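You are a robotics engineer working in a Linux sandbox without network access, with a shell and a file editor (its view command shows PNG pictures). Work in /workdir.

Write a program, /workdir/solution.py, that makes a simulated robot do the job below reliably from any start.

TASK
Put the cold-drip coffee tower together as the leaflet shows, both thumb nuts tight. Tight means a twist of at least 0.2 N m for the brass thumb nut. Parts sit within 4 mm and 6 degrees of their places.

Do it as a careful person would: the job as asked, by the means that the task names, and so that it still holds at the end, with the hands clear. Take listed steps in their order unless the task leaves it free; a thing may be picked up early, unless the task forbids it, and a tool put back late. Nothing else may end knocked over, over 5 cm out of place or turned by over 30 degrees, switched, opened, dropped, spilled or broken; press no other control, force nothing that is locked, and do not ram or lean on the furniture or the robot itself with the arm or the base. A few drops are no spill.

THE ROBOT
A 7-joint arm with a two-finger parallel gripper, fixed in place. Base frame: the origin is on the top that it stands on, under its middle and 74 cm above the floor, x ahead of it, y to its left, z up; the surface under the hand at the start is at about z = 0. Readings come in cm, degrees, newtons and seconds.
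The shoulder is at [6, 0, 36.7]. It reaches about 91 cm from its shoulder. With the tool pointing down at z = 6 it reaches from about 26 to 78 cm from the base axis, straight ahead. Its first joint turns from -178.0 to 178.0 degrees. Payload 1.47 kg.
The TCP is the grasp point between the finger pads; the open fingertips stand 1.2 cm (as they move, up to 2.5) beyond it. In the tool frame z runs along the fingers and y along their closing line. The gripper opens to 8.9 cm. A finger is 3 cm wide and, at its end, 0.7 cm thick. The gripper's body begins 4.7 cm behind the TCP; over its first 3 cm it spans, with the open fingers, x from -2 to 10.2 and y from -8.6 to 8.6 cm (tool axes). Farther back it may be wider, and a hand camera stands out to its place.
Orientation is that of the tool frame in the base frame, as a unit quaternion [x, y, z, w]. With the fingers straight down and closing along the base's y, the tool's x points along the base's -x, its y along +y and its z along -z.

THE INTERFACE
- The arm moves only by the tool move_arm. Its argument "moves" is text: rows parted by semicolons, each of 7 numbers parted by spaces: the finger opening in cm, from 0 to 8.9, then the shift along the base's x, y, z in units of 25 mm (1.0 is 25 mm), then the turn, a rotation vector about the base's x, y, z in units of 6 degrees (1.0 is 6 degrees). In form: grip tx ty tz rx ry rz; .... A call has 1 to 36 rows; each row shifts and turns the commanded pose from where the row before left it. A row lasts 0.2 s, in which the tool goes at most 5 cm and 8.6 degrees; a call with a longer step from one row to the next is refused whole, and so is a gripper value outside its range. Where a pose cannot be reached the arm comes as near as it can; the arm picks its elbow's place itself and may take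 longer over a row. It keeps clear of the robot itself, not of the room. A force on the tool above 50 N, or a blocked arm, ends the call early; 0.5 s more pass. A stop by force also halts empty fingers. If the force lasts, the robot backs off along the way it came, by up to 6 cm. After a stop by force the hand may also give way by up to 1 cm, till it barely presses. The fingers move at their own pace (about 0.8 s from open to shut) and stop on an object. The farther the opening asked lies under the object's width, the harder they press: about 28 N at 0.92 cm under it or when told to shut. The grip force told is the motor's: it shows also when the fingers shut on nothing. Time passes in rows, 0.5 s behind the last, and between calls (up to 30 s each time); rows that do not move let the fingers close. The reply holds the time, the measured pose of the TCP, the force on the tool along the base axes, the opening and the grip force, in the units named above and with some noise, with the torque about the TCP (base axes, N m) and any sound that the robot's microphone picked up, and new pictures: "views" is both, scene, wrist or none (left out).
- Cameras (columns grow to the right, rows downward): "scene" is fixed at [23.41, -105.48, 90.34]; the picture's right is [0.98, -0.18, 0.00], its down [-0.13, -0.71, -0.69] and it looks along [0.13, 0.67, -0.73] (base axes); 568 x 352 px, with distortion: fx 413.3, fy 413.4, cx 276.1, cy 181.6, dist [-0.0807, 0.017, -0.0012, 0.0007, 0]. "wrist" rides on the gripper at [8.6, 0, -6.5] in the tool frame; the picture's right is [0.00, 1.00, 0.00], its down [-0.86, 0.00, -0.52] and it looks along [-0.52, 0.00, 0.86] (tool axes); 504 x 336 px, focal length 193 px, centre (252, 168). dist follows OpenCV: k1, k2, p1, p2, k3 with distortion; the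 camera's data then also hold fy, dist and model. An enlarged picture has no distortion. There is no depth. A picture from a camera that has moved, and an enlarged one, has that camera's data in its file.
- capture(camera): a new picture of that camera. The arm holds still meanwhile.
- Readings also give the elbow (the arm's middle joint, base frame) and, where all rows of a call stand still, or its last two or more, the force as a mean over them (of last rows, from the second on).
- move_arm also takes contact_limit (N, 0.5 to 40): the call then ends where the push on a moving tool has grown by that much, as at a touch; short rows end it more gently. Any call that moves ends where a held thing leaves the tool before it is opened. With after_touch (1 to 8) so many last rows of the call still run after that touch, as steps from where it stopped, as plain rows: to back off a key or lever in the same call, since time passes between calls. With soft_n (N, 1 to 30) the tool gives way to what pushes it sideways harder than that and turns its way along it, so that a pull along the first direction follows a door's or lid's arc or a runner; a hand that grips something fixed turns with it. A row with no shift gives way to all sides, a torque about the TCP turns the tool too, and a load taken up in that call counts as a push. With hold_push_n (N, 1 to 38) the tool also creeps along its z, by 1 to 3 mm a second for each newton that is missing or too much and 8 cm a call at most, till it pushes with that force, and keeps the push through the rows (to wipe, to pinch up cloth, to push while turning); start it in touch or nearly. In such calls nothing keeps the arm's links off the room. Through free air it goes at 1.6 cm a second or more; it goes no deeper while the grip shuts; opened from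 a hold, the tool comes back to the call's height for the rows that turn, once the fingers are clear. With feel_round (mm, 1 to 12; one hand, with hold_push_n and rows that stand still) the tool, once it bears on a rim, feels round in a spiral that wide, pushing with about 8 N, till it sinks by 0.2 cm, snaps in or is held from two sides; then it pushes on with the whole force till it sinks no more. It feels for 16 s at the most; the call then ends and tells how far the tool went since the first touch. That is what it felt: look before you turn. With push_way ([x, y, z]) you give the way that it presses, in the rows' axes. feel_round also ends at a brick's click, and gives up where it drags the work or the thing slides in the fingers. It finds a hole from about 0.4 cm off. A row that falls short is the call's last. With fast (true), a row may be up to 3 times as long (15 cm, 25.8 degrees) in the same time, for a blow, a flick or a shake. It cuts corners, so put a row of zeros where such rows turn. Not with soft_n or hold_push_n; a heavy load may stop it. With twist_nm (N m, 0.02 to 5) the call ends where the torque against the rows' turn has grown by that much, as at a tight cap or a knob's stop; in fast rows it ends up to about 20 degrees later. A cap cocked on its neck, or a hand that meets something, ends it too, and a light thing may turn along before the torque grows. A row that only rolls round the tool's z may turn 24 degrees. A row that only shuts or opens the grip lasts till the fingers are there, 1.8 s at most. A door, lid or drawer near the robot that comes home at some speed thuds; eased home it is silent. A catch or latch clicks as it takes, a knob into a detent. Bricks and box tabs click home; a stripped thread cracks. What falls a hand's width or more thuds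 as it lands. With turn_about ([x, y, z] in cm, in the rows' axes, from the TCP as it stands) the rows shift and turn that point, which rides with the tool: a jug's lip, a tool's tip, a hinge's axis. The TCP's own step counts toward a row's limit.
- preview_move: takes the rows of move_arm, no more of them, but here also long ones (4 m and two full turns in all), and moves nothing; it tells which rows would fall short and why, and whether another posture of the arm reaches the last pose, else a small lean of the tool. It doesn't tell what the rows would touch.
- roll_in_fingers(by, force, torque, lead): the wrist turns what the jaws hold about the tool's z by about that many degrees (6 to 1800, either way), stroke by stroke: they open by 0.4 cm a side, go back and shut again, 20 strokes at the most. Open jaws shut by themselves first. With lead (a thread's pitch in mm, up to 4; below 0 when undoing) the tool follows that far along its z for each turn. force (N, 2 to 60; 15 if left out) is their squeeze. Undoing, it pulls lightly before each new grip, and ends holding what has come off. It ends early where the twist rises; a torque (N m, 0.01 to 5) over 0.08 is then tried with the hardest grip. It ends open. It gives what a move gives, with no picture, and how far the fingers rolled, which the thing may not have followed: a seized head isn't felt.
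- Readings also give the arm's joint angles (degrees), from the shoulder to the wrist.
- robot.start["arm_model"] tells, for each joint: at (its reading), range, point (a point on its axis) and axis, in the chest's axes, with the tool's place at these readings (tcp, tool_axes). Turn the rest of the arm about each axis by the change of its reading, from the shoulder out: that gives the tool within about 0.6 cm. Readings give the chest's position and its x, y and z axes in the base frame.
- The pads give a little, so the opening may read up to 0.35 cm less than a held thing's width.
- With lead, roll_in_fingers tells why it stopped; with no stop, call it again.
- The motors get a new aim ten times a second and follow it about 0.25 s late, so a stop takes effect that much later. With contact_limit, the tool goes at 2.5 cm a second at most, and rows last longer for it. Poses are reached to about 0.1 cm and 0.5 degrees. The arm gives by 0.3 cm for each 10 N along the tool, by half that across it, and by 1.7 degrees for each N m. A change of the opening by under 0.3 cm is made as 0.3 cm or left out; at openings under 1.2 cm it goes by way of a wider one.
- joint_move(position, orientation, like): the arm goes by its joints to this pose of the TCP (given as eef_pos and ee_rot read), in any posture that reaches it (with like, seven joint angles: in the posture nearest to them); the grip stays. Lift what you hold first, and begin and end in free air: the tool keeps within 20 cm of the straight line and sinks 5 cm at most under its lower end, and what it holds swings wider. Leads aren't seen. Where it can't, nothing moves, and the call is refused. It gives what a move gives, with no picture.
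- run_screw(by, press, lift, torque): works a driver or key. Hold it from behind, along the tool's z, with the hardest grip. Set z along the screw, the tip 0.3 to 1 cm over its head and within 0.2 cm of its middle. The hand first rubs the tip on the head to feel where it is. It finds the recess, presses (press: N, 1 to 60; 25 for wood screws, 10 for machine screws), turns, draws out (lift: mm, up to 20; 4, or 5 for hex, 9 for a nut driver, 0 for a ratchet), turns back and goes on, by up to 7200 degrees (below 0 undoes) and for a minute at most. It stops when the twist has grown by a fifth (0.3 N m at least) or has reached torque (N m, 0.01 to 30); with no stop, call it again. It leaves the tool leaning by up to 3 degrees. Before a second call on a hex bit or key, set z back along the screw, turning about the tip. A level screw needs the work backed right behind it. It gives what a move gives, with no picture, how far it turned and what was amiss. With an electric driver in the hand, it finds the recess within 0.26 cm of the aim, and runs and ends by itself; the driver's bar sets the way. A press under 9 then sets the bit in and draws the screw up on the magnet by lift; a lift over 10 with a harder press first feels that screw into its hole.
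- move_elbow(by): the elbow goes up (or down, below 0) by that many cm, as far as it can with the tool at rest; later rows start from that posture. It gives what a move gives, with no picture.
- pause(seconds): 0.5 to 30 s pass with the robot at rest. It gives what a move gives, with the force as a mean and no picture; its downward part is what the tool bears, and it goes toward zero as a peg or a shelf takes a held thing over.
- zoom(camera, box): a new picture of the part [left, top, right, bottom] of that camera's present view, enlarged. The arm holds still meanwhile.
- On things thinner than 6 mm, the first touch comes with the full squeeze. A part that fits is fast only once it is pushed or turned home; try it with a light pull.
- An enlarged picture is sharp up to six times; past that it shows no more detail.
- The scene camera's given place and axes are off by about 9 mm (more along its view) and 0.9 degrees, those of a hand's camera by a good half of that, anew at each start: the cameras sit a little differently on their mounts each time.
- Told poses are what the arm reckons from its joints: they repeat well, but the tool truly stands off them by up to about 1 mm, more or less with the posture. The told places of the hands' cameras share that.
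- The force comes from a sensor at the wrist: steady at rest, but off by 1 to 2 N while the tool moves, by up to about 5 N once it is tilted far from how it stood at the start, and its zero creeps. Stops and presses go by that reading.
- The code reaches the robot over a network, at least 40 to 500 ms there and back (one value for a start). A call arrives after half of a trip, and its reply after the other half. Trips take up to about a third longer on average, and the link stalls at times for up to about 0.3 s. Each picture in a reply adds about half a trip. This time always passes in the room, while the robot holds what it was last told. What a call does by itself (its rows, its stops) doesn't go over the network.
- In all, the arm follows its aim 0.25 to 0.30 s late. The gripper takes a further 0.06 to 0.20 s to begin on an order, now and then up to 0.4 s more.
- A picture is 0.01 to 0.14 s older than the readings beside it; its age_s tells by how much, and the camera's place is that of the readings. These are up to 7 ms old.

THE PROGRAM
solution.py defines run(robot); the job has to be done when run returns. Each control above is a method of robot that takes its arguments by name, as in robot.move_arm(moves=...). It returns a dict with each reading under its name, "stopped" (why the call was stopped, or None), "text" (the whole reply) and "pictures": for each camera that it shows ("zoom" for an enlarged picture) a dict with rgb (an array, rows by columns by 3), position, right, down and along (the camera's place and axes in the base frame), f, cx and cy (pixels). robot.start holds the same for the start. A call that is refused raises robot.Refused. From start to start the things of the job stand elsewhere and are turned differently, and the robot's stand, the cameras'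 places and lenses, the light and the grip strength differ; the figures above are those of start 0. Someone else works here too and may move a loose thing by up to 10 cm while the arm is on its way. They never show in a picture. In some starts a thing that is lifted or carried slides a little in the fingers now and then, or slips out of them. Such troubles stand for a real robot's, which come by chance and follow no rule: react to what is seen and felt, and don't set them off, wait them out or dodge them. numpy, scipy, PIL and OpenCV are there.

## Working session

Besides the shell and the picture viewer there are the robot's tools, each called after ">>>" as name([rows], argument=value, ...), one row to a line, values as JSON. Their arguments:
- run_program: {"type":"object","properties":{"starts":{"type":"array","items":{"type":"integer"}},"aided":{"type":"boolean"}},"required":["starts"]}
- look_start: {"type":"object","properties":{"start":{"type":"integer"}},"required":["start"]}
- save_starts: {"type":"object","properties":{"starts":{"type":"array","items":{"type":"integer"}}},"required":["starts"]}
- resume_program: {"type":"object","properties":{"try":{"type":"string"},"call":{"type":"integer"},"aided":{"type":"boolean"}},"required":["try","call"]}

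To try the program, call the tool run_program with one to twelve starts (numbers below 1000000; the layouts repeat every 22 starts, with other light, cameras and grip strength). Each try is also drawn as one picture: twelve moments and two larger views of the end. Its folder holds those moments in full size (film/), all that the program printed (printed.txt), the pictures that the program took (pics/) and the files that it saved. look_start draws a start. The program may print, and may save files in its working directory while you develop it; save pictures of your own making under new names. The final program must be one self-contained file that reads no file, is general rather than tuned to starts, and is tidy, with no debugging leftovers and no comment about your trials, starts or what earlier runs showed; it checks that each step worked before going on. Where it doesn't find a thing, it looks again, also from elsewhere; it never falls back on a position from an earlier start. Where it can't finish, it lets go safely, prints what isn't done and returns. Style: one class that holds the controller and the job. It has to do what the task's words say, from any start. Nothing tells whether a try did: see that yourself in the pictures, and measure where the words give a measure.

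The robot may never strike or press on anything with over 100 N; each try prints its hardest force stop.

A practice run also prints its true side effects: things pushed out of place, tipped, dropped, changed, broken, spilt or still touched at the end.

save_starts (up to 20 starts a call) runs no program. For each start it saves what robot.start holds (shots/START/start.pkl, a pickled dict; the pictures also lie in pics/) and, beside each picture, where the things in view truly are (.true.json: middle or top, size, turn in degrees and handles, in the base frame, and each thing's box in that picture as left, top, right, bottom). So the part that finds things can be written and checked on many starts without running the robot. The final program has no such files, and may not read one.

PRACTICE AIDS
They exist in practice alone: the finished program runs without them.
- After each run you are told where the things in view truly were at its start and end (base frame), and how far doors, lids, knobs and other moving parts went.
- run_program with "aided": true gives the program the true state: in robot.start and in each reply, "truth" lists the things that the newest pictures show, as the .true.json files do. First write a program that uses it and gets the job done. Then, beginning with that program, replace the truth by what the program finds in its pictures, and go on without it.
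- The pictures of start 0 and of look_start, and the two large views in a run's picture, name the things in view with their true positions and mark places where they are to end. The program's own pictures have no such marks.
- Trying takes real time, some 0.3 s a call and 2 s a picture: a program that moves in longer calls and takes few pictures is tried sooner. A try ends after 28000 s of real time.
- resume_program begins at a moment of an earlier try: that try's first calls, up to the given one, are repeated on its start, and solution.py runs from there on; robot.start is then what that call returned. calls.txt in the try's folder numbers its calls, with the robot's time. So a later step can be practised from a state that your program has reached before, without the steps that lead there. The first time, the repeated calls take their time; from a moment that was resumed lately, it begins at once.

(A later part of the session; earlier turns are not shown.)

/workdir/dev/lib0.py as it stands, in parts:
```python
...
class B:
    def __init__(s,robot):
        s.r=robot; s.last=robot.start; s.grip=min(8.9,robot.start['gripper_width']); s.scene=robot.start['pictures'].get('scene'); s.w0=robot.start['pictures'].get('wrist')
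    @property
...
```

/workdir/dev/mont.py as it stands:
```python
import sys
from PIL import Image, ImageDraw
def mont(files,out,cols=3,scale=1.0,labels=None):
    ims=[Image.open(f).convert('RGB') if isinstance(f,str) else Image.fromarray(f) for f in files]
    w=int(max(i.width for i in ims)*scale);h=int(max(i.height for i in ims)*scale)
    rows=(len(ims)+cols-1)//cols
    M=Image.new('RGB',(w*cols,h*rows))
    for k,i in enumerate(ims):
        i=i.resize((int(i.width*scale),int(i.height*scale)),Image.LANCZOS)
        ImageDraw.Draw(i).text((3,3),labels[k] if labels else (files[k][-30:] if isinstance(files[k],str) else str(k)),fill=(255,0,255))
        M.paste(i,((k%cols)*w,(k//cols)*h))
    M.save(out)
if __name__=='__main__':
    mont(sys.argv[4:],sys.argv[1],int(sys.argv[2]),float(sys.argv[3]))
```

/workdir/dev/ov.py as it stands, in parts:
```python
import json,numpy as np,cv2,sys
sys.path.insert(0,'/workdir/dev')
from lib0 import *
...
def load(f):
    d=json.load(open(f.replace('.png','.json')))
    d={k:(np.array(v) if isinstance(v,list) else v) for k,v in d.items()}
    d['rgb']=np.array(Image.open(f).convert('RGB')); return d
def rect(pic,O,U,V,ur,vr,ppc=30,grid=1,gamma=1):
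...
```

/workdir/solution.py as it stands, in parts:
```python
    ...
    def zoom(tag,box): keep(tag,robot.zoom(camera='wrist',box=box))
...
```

```bash
mkdir -p /workdir/src; cd /workdir; cat > src/geo.py <<'E'
import itertools
from types import SimpleNamespace as Record

import cv2
import numpy as np
from scipy import ndimage
from scipy.spatial.transform import Rotation

# Lengths are in cm and angles in degrees. A pose is a 4 x 4 matrix.
EX, EY, EZ = np.eye(3)


def shape(solids, rims=(), walls=(), frames=(), glass=()):
    """A part in its own frame: origin under its middle, z up, x along it.

    solids and glass: (x, z0, z1, half length or radius, half width or 0 for a cylinder)
    rims: circles (x, z, radius); walls: cylinder sides (x, z0, z1, radius);
    frames: level rectangles (z, half length, half width)
    """
    return Record(opaque=list(solids), solids=list(solids) + list(glass), rims=list(rims), walls=list(walls),
                  frames=list(frames), height=max(s[2] for s in list(solids) + list(glass)))


def shelf(middle_hole, end_hole):
    return shape([(0, 0, 1.4, 8.7, 2.8)], [(0, 1.4, middle_hole)] + [(x, 1.4, end_hole) for x in POSTS],
                 frames=[(1.4, 8.7, 2.8), (0, 8.7, 2.8)])


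POSTS = (-6.8, 6.8)
POST_STEPS = ((2.3, 11.4, 0.95), (11.4, 21.4, 0.63), (21.4, 24.2, 0.39))
SHAPES = {
    "stand": shape([(0, 0, 0.4, 9.8, 6.1), (0, 0.4, 2.3, 9.5, 5.8)]
                   + [(x, *step, 0) for x in POSTS for step in POST_STEPS],
                   [(0, 2.7, 3.45), (0, 2.7, 3.15)] + [(x, z, r) for x in POSTS for _, z, r in POST_STEPS[:2]]
                   + [(x, 24.2, 0.3) for x in POSTS],
                   [(x, *step) for x in POSTS for step in POST_STEPS]),
    "beaker": shape([], [(0, 6.8, 2.9), (0, 6.8, 2.68), (0, 0, 2.9)], [(0, 0, 6.8, 2.9)], glass=[(0, 0, 6.8, 2.9, 0)]),
    "dark shelf": shelf(1.85, 0.72),
    "cup": shape([(0, 0, 2.6, 1.7, 0)], [(0, 7.4, 2.5), (0, 7.4, 2.28), (0, 2.6, 2.5)], [(0, 2.6, 7.4, 2.5)],
                 glass=[(0, 2.6, 7.4, 2.5, 0)]),
    "filter": shape([(0, 0, 0.2, 2.05, 0), (0, 0.2, 4.5, 0.25, 0), (0, 4.5, 6.0, 0.7, 0)],
                    [(0, 0.2, 2.05), (0, 5.8, 0.7), (0, 4.5, 0.7)], [(0, 0.2, 4.5, 0.25), (0, 4.5, 5.8, 0.7)]),
    "pale shelf": shelf(1.85, 0.46),
    "nut": shape([(0, 0, 0.45, 0.9, 0), (0, 0.45, 1.6, 1.35, 0)], [(0, 1.6, 0.43), (0, 1.55, 1.31), (0, 0.5, 1.31)],
                 [(0, 0.5, 1.55, 1.33)]),
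    "tank": shape([(0, 0, 2.6, 1.7, 0)], [(0, 9.2, 2.9), (0, 9.2, 2.68), (0, 2.6, 2.9)], [(0, 2.6, 9.2, 2.9)],
                  glass=[(0, 2.6, 9.2, 2.9, 0)]),
    "lid": shape([(0, 0, 0.7, 2.55, 0), (0, 0.7, 1.9, 2.9, 0)],
                 [(0, 1.8, 2.9), (0, 0.7, 2.9), (0, 1.9, 0.55), (0, 1.75, 0.4)], [(0, 0.7, 1.8, 2.9)]),
    "valve": shape([(0, 0, 7.1, 0.25, 0), (0, 7.1, 8.7, 1.1, 0)], [(0, 7.1, 1.07), (0, 8.7, 1.07)],
                   [(0, 0.7, 7.1, 0.25), (0, 7.1, 8.7, 1.09)]),
    "holder": shape([(0, 0, 4.0, 2.6, 2.6)], [(0, 4.0, 0.4)], frames=[(4.0, 2.6, 2.6), (0, 2.6, 2.6)]),
}


def turn(axis, degrees):
    """The pose that turns about an axis through the origin; degrees may be an array."""
    return pose(np.zeros(3), Rotation.from_rotvec(np.multiply.outer(np.radians(degrees), axis)).as_matrix())


def pose(position, rotation=np.eye(3)):
    position = np.asarray(position, float)
    result = np.zeros(np.broadcast_shapes(position.shape[:-1], rotation.shape[:-2]) + (4, 4))
    result[..., :3, :3], result[..., :3, 3], result[..., 3, 3] = rotation, position, 1
    return result


def inverse(frame):
    return np.linalg.inv(frame)


def carry(frame, points):
    """Points (..., n, 3) taken from a frame's own axes into those that it is given in."""
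    return np.asarray(points) @ np.swapaxes(frame[..., :3, :3], -1, -2) + frame[..., None, :3, 3]


def nudge(frame, twist):
    """A pose shifted by twist[:3] and turned about its own origin by the rotation vector twist[3:]."""
    spin = Rotation.from_rotvec(np.radians(twist[..., 3:])).as_matrix()
    return pose(frame[..., :3, 3] + twist[..., :3], spin @ frame[..., :3, :3])


def twist_between(first, second):
    spin = Rotation.from_matrix(second[:3, :3] @ first[:3, :3].T).as_rotvec()
    return np.r_[second[:3, 3] - first[:3, 3], np.degrees(spin)]


def unit(vectors):
    return vectors / (np.linalg.norm(vectors, axis=-1, keepdims=True) + 1e-12)


def wrap(degrees):
    return (degrees + 180) % 360 - 180


def depth_in(solid, points):
    """Signed distance from a solid of points given in its part's frame."""
    x, z0, z1, hx, hy = solid
    up = np.abs(points[..., 2] - (z0 + z1) / 2) - (z1 - z0) / 2
    if hy:
        sides = [np.abs(points[..., 0] - x) - hx, np.abs(points[..., 1]) - hy, up]
    else:
        sides = [np.hypot(points[..., 0] - x, points[..., 1]) - hx, up]
    return np.sqrt(sum(np.maximum(s, 0) ** 2 for s in sides)) + np.minimum(np.maximum.reduce(sides), 0)


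def hidden_by(solid, points, eye, grow):
    """Whether the solid lies between each point and the eye, all given in its part's frame."""
    x, z0, z1, hx, hy = solid
    start, way = points - [x, 0, (z0 + z1) / 2], eye - points + 1e-9
    half = np.array([hx, hy or hx, (z1 - z0) / 2]) + grow
    near, far = np.sort([(-half - start) / way, (half - start) / way], axis=0)
    enter, leave = np.maximum(near.max(axis=1), 0), np.minimum(far.min(axis=1), 1)
    if not hy:
        a, b = (way[:, :2] ** 2).sum(axis=1), (start * way)[:, :2].sum(axis=1)
        root = np.sqrt(np.maximum(b * b - a * ((start[:, :2] ** 2).sum(axis=1) - half[0] ** 2), 0))
        enter, leave = np.maximum(enter, (-b - root) / a), np.minimum(leave, (-b + root) / a)
    return leave > enter


def outline(model, eye, spacing):
    """Points along a part's edges as seen from the eye, and the edges' directions there."""
    points, ways = [], []

    def line(a, b):
        count = max(int(np.linalg.norm(np.subtract(b, a)) / spacing), 3)
        points.append(np.linspace(a, b, count + 2)[1:-1])
        ways.append(np.tile(unit(np.subtract(b, a)), (count, 1)))

    for x, z, radius in model.rims:
        angle = np.linspace(0, 2 * np.pi, max(int(2 * np.pi * radius / spacing), 16), endpoint=False)
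        ring = np.c_[np.cos(angle), np.sin(angle), 0 * angle]
        points.append([x, 0, z] + radius * ring)
        ways.append(np.cross(EZ, ring))
    for x, z0, z1, radius in model.walls:
        off = np.hypot(eye[0] - x, eye[1])
        if off > 2 * radius:
            for side in (-1, 1):
                angle = np.arctan2(eye[1], eye[0] - x) + side * np.arccos(radius / off)
                foot = [x + radius * np.cos(angle), radius * np.sin(angle)]
                line(foot + [z0], foot + [z1])
    for z, hx, hy in model.frames:
        corners = [(hx, hy, z), (-hx, hy, z), (-hx, -hy, z), (hx, -hy, z)]
        for a, b in zip(corners, corners[1:] + corners[:1]):
            line(a, b)
    return np.concatenate(points), np.concatenate(ways)


def sample(image, pixels):
    """The image read between its pixels; zero outside of it."""
    flat = (pixels.reshape(-1, pixels.shape[-2], 2) - 0.5).astype(np.float32)
    values = [cv2.remap(image, flat[i:i + 30000], None, cv2.INTER_LINEAR) for i in range(0, len(flat), 30000)]
    return np.concatenate(values).reshape(pixels.shape[:-1] + image.shape[2:])


def edge_field(image, blur, faint=1.5):
    """Edge directions as (cos, sin) of the doubled angle; the length nears 1 on any clear edge."""
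    smooth = cv2.GaussianBlur(image, (0, 0), blur)
    gx, gy = (cv2.Sobel(smooth, -1, dx, 1 - dx, scale=blur / 8) for dx in (1, 0))
    energy = (gx * gx + gy * gy).mean(axis=2)
    level = energy + 0.5 * cv2.GaussianBlur(energy, (0, 0), 2 * blur) + faint ** 2
    return 1.3 * np.dstack([(gx * gx - gy * gy).mean(axis=2), 2 * (gx * gy).mean(axis=2)]) / level[..., None]


def edge_peaks(image, pixels, normals, reach):
    """Across each edge point: the offsets at which the image has an edge, and how clear each is."""
    offsets = np.arange(-reach - 3, reach + 3.1, 0.5)
    across = pixels[:, None] + offsets[:, None] * normals[:, None]
    along = (normals[:, ::-1] * [1, -1])[:, None]
    profile = np.mean([sample(image, across + step * along) for step in (-1.5, 0, 1.5)], axis=0)
    slope = 2 * np.sqrt((ndimage.gaussian_filter1d(profile, 1.6, axis=1, order=1) ** 2).mean(axis=2)) + 1e-6
    before, here, after = slope[:, 5:-7], slope[:, 6:-6], slope[:, 7:-5]
    peak = (here > before) & (here >= after)
    exact = offsets[6:-6] + peak * 0.25 * (before - after) / np.minimum(before - 2 * here + after, -1e-6)
    rival = ndimage.maximum_filter1d(slope, 13, axis=1)[:, 6:-6]
    return exact, peak * here ** 2 / (here ** 2 + 2.5 ** 2) * here / rival
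E
cat > /tmp/a.py <<'E'
import pickle,numpy as np
from scipy.spatial.transform import Rotation as Rot
P=[];A=[]
for s in range(20):
    if s==14: continue
    d=pickle.load(open(f'/workdir/shots/{s}/start.pkl','rb')); w=d['pictures']['wrist']; R=np.array(d['arm_model']['tool_axes']).T; R=Rot.from_quat(d['ee_rot']).as_matrix()
    P.append(R.T@(w['position']-d['eef_pos'])); A.append(R.T@w['along'])
    m=d['arm_model']; p=np.array(m['point']); a=np.array(m['axis'])
    if s<4: print(np.linalg.norm(p[2]-p[1]),np.linalg.norm(p[3]-p[2]),(p[4]-p[3])@a[4],np.linalg.norm(p[4]-p[3]),np.linalg.norm(np.cross(p[6]-p[5],a[6])),(m['tcp']-p[5])@a[6],p[0])
print(np.mean(P,0),np.std(P,0),np.mean(A,0),np.degrees(np.arcsin(np.mean(A,0)[0])))
E
python3 /tmp/a.py
```

```text
29.301965804362002 5.247246897183322 34.252843999999996 35.12043564650074 7.598125236010528 24.682691 [6. 0. 0.]
29.298701336407387 5.2509903827754245 34.254069 35.120099658172954 7.599562378672604 24.681044 [6. 0. 0.]
29.308234337810255 5.249990476181838 34.249301 35.118728621634354 7.60253489367336 24.681608 [6. 0. 0.]
29.301974336211543 5.253084807996156 34.252007 35.117566829152615 7.597553178856463 24.683634 [6. 0. 0.]
[ 8.64061944  0.00935655 -6.43326902] [0.04190343 0.03027205 0.02042338] [-5.17277333e-01  9.16661472e-07  8.55826537e-01] -31.14979691729169
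```

```bash
cd /workdir; cat > src/hand.py <<'E'


LENS = pose([8.64, 0, -6.43]) @ turn(EY, -31.15) @ turn(EZ, 90)
WIDE_F, WIDE_SIZE = 192.8, np.array([504, 336])
LEVEL = np.eye(6)[[0, 1, 5]]


def fingertip(opening):
    """How far the fingertips stand beyond the TCP at an opening."""
    return np.sqrt(5.5 ** 2 - (opening / 2 - 0.9) ** 2) - 3.0


def finger_solids(opening):
    """The fingers and their links, in the tool frame turned so that x runs along the closing line."""
    tip, half = fingertip(opening), opening / 2
    return [(side * (half + out), tip - back, tip - front, hx, hy) for side in (-1, 1)
            for out, back, front, hx, hy in ((0.35, 3.9, 0, 0.35, 1.6), (1.0, 3.9, 0.9, 0.35, 0.85),
                                             (1.4, 7.5, 3.7, 1.5, 1.4))]
E
cat > src/c_vision.py <<'E'

    # ---- measuring parts in the hand camera's pictures

    def as_view(self, picture):
        axes = Rotation.from_matrix(np.c_[picture["right"], picture["down"], picture["along"]]).as_matrix()
        return Record(image=picture["rgb"].astype(np.float32), tool=pose(picture["position"], axes) @ inverse(LENS),
                      f=picture["f"], centre=np.array([picture["cx"], picture["cy"]]), fields={},
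                      opening=self.reading["gripper_width"], held=self.held and (self.held, self.in_hand))

    def eye(self, view):
        return (view.tool @ self.lens)[:3, 3]

    def project(self, view, points):
        local = carry(inverse(view.tool @ self.lens), points)
        return view.centre + view.f * local[..., :2] / np.maximum(local[..., 2:], 0.5)

    def pixels_per_cm(self, view, point):
        return view.f / max(carry(inverse(view.tool @ self.lens), [point])[0, 2], 1.0)

    def shown(self, view, points, name=None, place=None):
        """Which of the points, on the named part at that place, lie in the picture with nothing before them."""
        blockers = [(finger_solids(view.opening), view.tool @ turn(EZ, 90), 0.12)]
        if name:
            blockers.append((shape_of(name).opaque, place, -0.04))
        if view.held and view.held[0] != name:
            blockers.append((shape_of(view.held[0]).solids, view.tool @ view.held[1], 0.4))
        blockers += [(shape_of(other).opaque, at, -0.04) for other, at in self.parts.items()
                     if other != name and np.linalg.norm((at[:3, 3] - points[0])[:2]) < 25]
        pixels = self.project(view, points)
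        free = ((pixels > 3) & (pixels < np.array(view.image.shape[1::-1]) - 3)).all(axis=1)
        for solids, frame, grow in blockers:
            local = carry(inverse(frame), np.vstack([points[free], self.eye(view)]))
            hidden = np.zeros(len(local) - 1, bool)
            for solid in solids:
                hidden |= hidden_by(solid, local[:-1], local[-1], grow)
            free[free] = ~hidden
        return free

    def edges(self, name, place, view, spacing):
        """A part's edge points that a view shows: in the room, in the picture, and their normals there."""
        points, ways = outline(shape_of(name), carry(inverse(place), [self.eye(view)])[0], spacing)
        points, ways = carry(place, points), ways @ place[:3, :3].T
        keep = self.shown(view, points, name, place)
        points, ways = points[keep], ways[keep]
        pixels = self.project(view, points)
        tangent = unit(self.project(view, points + 0.01 * ways) - pixels)
        return points, pixels, tangent[:, ::-1] * [1, -1]

    def search(self, name, places, shifts, views, step):
        """Of all places, each moved by every shift: the one whose edges match the views best."""
        best = (-np.inf, places[0])
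        for place in places:
            total, count = np.zeros(len(shifts)), 10
            for view in views:
                points, _, normals = self.edges(name, place, view, 0.6)
                if len(points):
                    blur = max(0.8, round(1.2 * step * self.pixels_per_cm(view, places[0][:3, 3])) / 2)
                    if blur not in view.fields:
                        view.fields[blur] = edge_field(view.image, blur)
                    field = sample(view.fields[blur], self.project(view, points + shifts[:, None]))
                    doubled = np.c_[normals[:, 0] ** 2 - normals[:, 1] ** 2, 2 * normals.prod(axis=1)]
                    total, count = total + np.einsum("snk,nk->s", field, doubled), count + len(points)
            if total.max() / count > best[0]:
                best = (total.max() / count, pose(shifts[total.argmax()]) @ place)
        return best[1]

    def refine(self, name, place, views, freedom, with_lens=False, slack=(0.12, 0.06, 0.03)):
        """Slide a part along the twists in freedom till its edges lie on those in the views.

        Gives the place and the share of its edges that were found. With with_lens, the
        camera's seat on the hand is fitted along with it.
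        """
        for width in slack:
            terms = []
            for view in views:
                points, pixels, normals = self.edges(name, place, view, 0.25)
                if len(points) < 8:
                    continue
                scale = view.f / carry(inverse(view.tool @ self.lens), points)[:, 2]
                spread = np.maximum(width * scale, 0.6)
                offsets, clear = edge_peaks(view.image, pixels, normals, np.ceil(2.5 * spread.max()))
                pull = np.stack([((self.project(view, points + 0.01 * axis) - pixels) * normals).sum(axis=1) / 0.01
                                 for axis in np.eye(3)], axis=1)
                slopes = np.c_[pull, np.radians(np.cross(points - place[:3, 3], pull))] @ freedom.T
                if with_lens:
                    axes = view.tool[:3, :3]
                    slopes = np.c_[slopes, -pull @ axes, -np.radians(np.cross(points - self.eye(view), pull)) @ axes]
                terms.append((slopes / spread[:, None], offsets / spread[:, None], clear))
            if not terms:
                return place, 0.0
            change = np.zeros(terms[0][0].shape[1])
            for _ in range(8):
                normal, push, found = 0.05 * np.eye(len(change)), 0, []
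                for slopes, offsets, clear in terms:
                    votes = clear * np.exp(-0.5 * (offsets - (slopes @ change)[:, None]) ** 2)
                    mass = votes.sum(axis=1)
                    weight = mass / (mass + 0.15)
                    normal = normal + slopes.T @ (slopes * weight[:, None])
                    push = push + slopes.T @ (weight * (votes * offsets).sum(axis=1) / (mass + 1e-9))
                    found.append(votes.max(axis=1))
                change = np.linalg.solve(normal, push)
            place = nudge(place, change[:len(freedom)] @ freedom)
            if with_lens:
                self.lens = nudge(self.lens, change[len(freedom):])
        found = np.concatenate(found)
        return place, float(np.minimum(2 * found, 1).sum() / (len(found) + 10))
E
cat >> src/geo.py <<'E'


def shape_of(name):
    return SHAPES[name.rstrip(" 12")]


def grid(*spans):
    """All sums of multiples of the vectors in spans, each given as (vector, reach, step)."""
    ranges = [np.outer(np.arange(-round(reach / step), round(reach / step) + 1) * step, vector)
              for vector, reach, step in spans]
    return np.array([sum(parts) for parts in itertools.product(*ranges)])
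E
cat > dev/vt.py <<'E'
import sys,pickle,json,glob,time
sys.path.insert(0,'/workdir/dev')
from mont import mont
src=''.join(open(f'/workdir/src/{n}.py').read() for n in ('geo','hand'))+'\nclass V:\n'+''.join(open(f'/workdir/src/{n}.py').read() for n in ('c_vision','c_find') if glob.glob(f'/workdir/src/{n}.py'))
exec(src)
NAMES={'coffee tower stand':'stand','clear beaker':'beaker','dark shelf':'dark shelf','amber grounds cup':'cup','coffee filter':'filter','pale shelf':'pale shelf','blue water tank':'tank','wooden tank lid':'lid','brass drip valve':'valve','brass thumb nut':'nut','wooden valve holder':'holder'}
def truth_of(things):
    out={};k=0
    for t in things:
        n=NAMES.get(t['name'])
        if not n: continue
        if n=='nut': k+=1; n=f'nut {k}'
        c=np.array(t['centre'],float)
        if n=='valve': out[n]=t
        else: out[n]=pose(c-[0,0,t['size'][2]/2 if c[2]-t['size'][2]/2>.15 else c[2]])@turn(EZ,t['yaw'])
    return out
def new():
    v=V(); v.lens=LENS.copy(); v.parts={}; v.held=None; v.in_hand=None; v.reading={'gripper_width':8.88}; return v
def draw(v,view,items,k=1):
    im=cv2.resize(view.image.astype(np.uint8),None,fx=k,fy=k,interpolation=cv2.INTER_CUBIC)
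    for n,T in items:
        for p in v.edges(n,T,view,.25)[1]: cv2.circle(im,(int((p[0]*k-.5)*8),int((p[1]*k-.5)*8)),5,(255,0,255),-1,cv2.LINE_AA,3)
    return im
E
cat > /tmp/a.py <<'E'
import sys; sys.path.insert(0,'/workdir/dev')
from vt import *
from ov import load
v=new(); T=truth_of(json.load(open('shots/1/pics/000_scene.true.json'))['things'])
fs=sorted(glob.glob('runs/006_start1/pics/*zoom.png'))[18:]
names=['stand','beaker','dark shelf','filter','pale shelf','tank','lid','valve','nut 1','nut 2','holder']
ims=[]
for n,f in zip(names,fs):
    if n=='valve': continue
    w=v.as_view(load(f)); t0=time.time()
    P=v.search(n,[T[n]@turn(EZ,a) for a in ((-1,0,1) if n in('stand','holder','dark shelf','pale shelf') else (0,))],grid((EX,1.5,.1),(EY,1.5,.1)),[w],.1)
    P,q=v.refine(n,P,[w],LEVEL,with_lens=n=='stand')
    if n=='stand': P,q=v.refine(n,P,[w],LEVEL,with_lens=True); print(twist_between(LENS,v.lens).round(2))
    print(n,twist_between(T[n],P).round(2),round(q,2),round(time.time()-t0,2))
    ims.append(draw(v,w,[(n,P)]))
mont(ims,'v/a.png',4,.9)
E
python3 /tmp/a.py
```

```text
[ 0.07 -0.01 -0.17  0.01 -0.11 -0.17]
stand [-0.5   0.12  0.    0.    0.   -0.17] 0.94 0.12
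beaker [-0.61  0.18  0.    0.    0.    0.06] 0.71 0.03
dark shelf [-0.52  0.25  0.    0.    0.   -0.43] 0.74 0.05
filter [-0.56  0.12  0.    0.    0.    0.  ] 0.9 0.03
pale shelf [-0.47  0.18  0.    0.    0.   -0.13] 0.96 0.04
tank [-0.53 -0.02  0.    0.    0.    0.  ] 0.78 0.03
lid [-0.55 -0.02  0.    0.    0.   -0.  ] 0.86 0.02
nut 1 [-0.51  0.29  0.    0.    0.    0.  ] 0.62 0.02
nut 2 [-0.5   0.26  0.    0.    0.    0.  ] 0.67 0.02
holder [-0.54 -0.14  0.    0.    0.    0.08] 0.88 0.03
```

View /workdir/v/a.png

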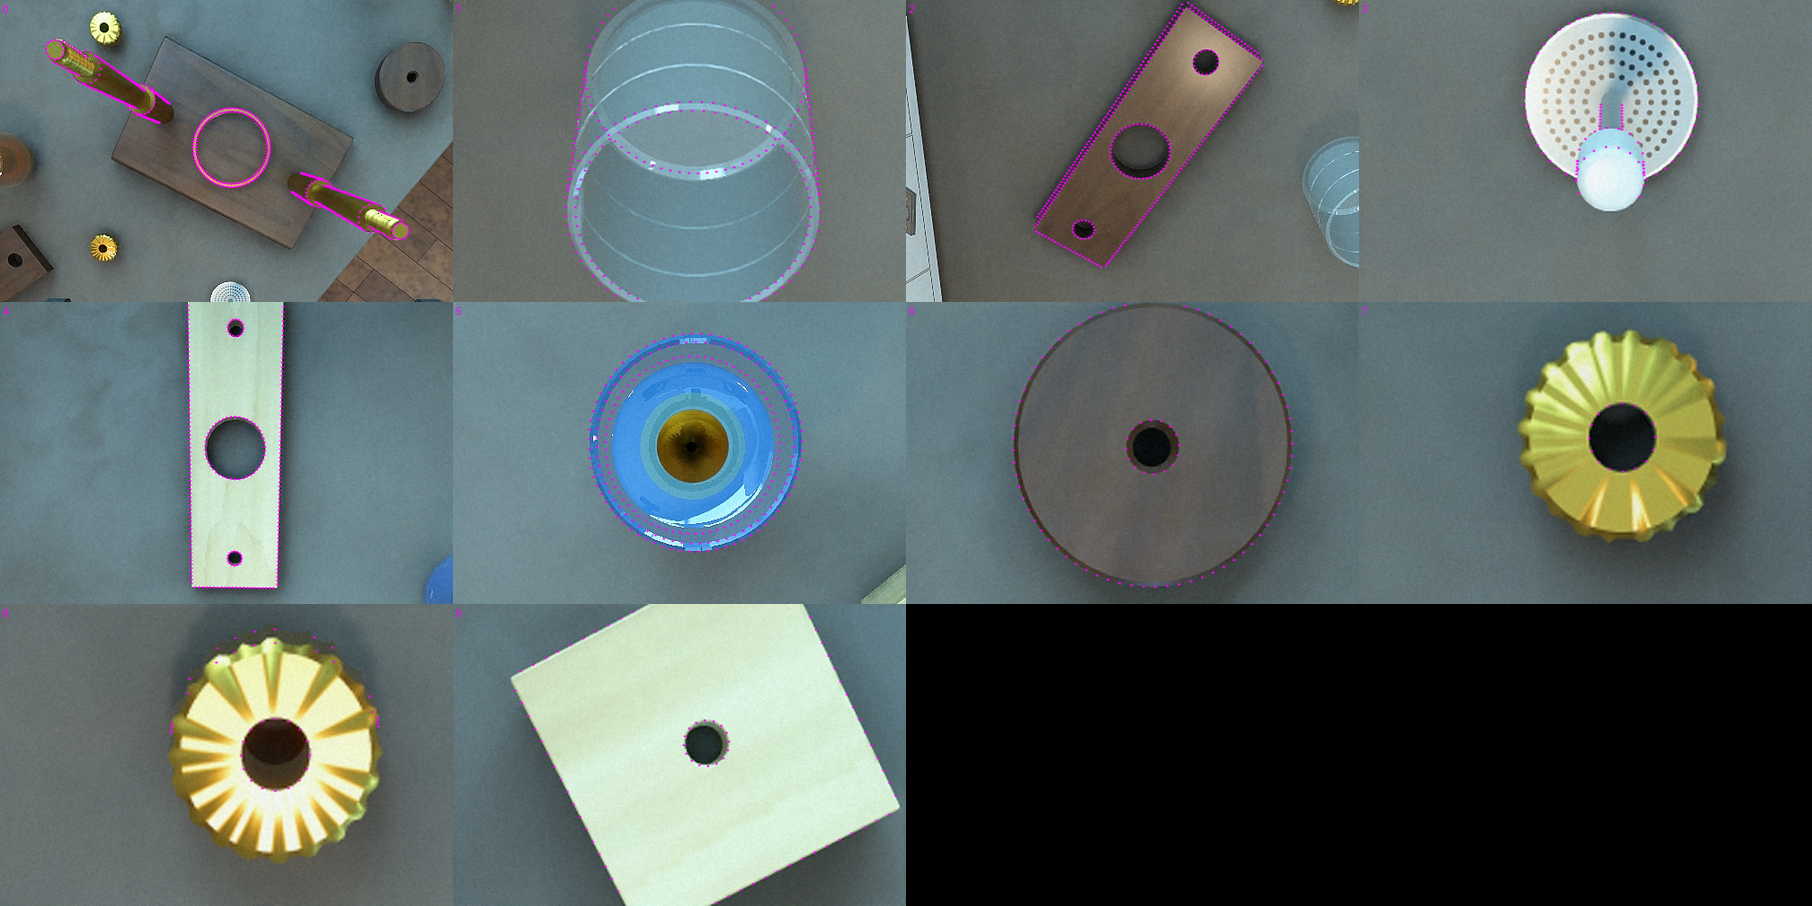

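```bash
cd /workdir; cat > /tmp/a.py <<'E'
import sys; sys.path.insert(0,'/workdir/dev')
from vt import *
from ov import rect
ims=[]
for s in (0,3,8,13,15,16):
    v=new(); start,log=pickle.load(open(f'runs/009_start{s}/log.pkl','rb')); T=truth_of(start['truth'])
    W=[v.as_view(l['pic']) for l in log if l['tag']!='finger']
    P=v.search('stand',[T['stand']],grid((EX,1.5,.2),(EY,1.5,.2)),W,.2)
    for sl in ((.6,.4,.3),(.25,.12,.06),(.06,.03)): P,q=v.refine('stand',P,W,LEVEL,True,sl)
    print(s,twist_between(LENS,v.lens).round(2),twist_between(T['stand'],P).round(2),round(q,2))
    for n in ('pale shelf','lid','nut 1','tank','cup','beaker','filter','dark shelf'):
        P,q=v.refine(n,T[n],W,LEVEL); print('    ',n,twist_between(T[n],P)[[0,1,5]].round(2),round(q,2),end='')
    print()
    w=W[0]; C=w.tool@v.lens
    pic=dict(position=C[:3,3],right=C[:3,0],down=C[:3,1],along=C[:3,2],f=w.f,cx=w.centre[0],cy=w.centre[1],rgb=w.image.astype(np.uint8))
    if s in (3,15,13): ims.append(rect(pic,np.array([0,0,10.]),EX,EY,(-22,22),(-22,22),ppc=13,grid=5,gamma=.6))
mont(ims,'v/a.png',3,1)
E
python3 /tmp/a.py
```

```text
0 [-0.01  0.4   0.52  0.3  -0.01  0.27] [ 0.05 -0.03  0.    0.    0.   -0.35] 0.88
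     pale shelf [ 0.01  0.   -0.19] 0.91     lid [ 0.    0.02 -0.02] 0.82     nut 1 [ 0.02  0.   -0.03] 0.81     tank [-0.04 -0.15 -0.09] 0.67     cup [ 0.13  0.05 -0.17] 0.57     beaker [-0.14 -0.05  0.02] 0.71     filter [ 0.01 -0.04 -0.02] 0.92     dark shelf [-0.01 -0.06 -0.49] 0.93
3 [-0.2   0.27 -0.2   0.    0.17  0.59] [-0.    0.01  0.    0.    0.    0.16] 0.88
     pale shelf [-0.03  0.04  0.04] 0.81     lid [-0.04  0.   -0.  ] 0.76     nut 1 [0.01 0.06 0.  ] 0.79     tank [-0.03  0.1   0.  ] 0.6     cup [-0.08  0.07  0.  ] 0.52     beaker [0.05 0.09 0.01] 0.72     filter [0.01 0.07 0.  ] 0.9     dark shelf [-0.01  0.08 -0.33] 0.95
8 [ 0.8  -0.28 -1.1   0.03 -0.28  0.02] [0.03 0.02 0.   0.   0.   0.4 ] 0.88
     pale shelf [ 0.03  0.04 -0.23] 0.8     lid [ 0.05  0.02 -0.01] 0.79     nut 1 [ 0.12 -0.    0.  ] 0.77     tank [ 0.06  0.04 -0.05] 0.6     cup [-0.03  0.02  0.  ] 0.5     beaker [0.01 0.06 0.02] 0.77     filter [0.05 0.09 0.  ] 0.9     dark shelf [-0.01  0.01  0.36] 0.88
13 [ 0.26  0.28  0.34 -0.27  0.15 -0.22] [-0.07  0.09  0.    0.    0.    0.19] 0.92
     pale shelf [-0.08  0.05  0.45] 0.84     lid [-0.08  0.04 -0.01] 0.9     nut 1 [-0.15  0.11  0.  ] 0.72     tank [-0.21 -0.02  0.04] 0.62     cup [-0.12  0.09 -0.03] 0.64     beaker [-0.07 -0.   -0.06] 0.71     filter [-0.08  0.09  0.  ] 0.9     dark shelf [-0.09  0.09  0.47] 0.92
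15 [ 0.8   0.22  0.27  0.34 -0.07 -0.24] [ 0.1   0.    0.    0.    0.   -0.34] 0.91
     pale shelf [ 0.1  -0.01 -0.35] 0.86     lid [0.12 0.04 0.  ] 0.84     nut 1 [ 0.15 -0.12  0.  ] 0.78     tank [0.   0.13 0.05] 0.77     cup [ 0.12 -0.09  0.1 ] 0.66     beaker [0.19 0.04 0.03] 0.78     filter [0.16 0.07 0.01] 0.94     dark shelf [ 0.11  0.02 -0.15] 0.85
16 [ 0.07  0.11  0.56  0.41 -0.3  -0.29] [-0.08 -0.09  0.    0.    0.   -0.35] 0.9
     pale shelf [-0.12  0.01 -0.6 ] 0.85     lid [-0.09  0.03 -0.  ] 0.87     nut 1 [-0.03 -0.1   0.01] 0.81     tank [-0.29 -0.04  0.  ] 0.83     cup [ 0.03 -0.11  0.02] 0.59     beaker [-0.02 -0.15 -0.  ] 0.73     filter [-0.09 -0.13  0.  ] 0.91     dark shelf [-0.05 -0.2  -0.18] 0.9
```

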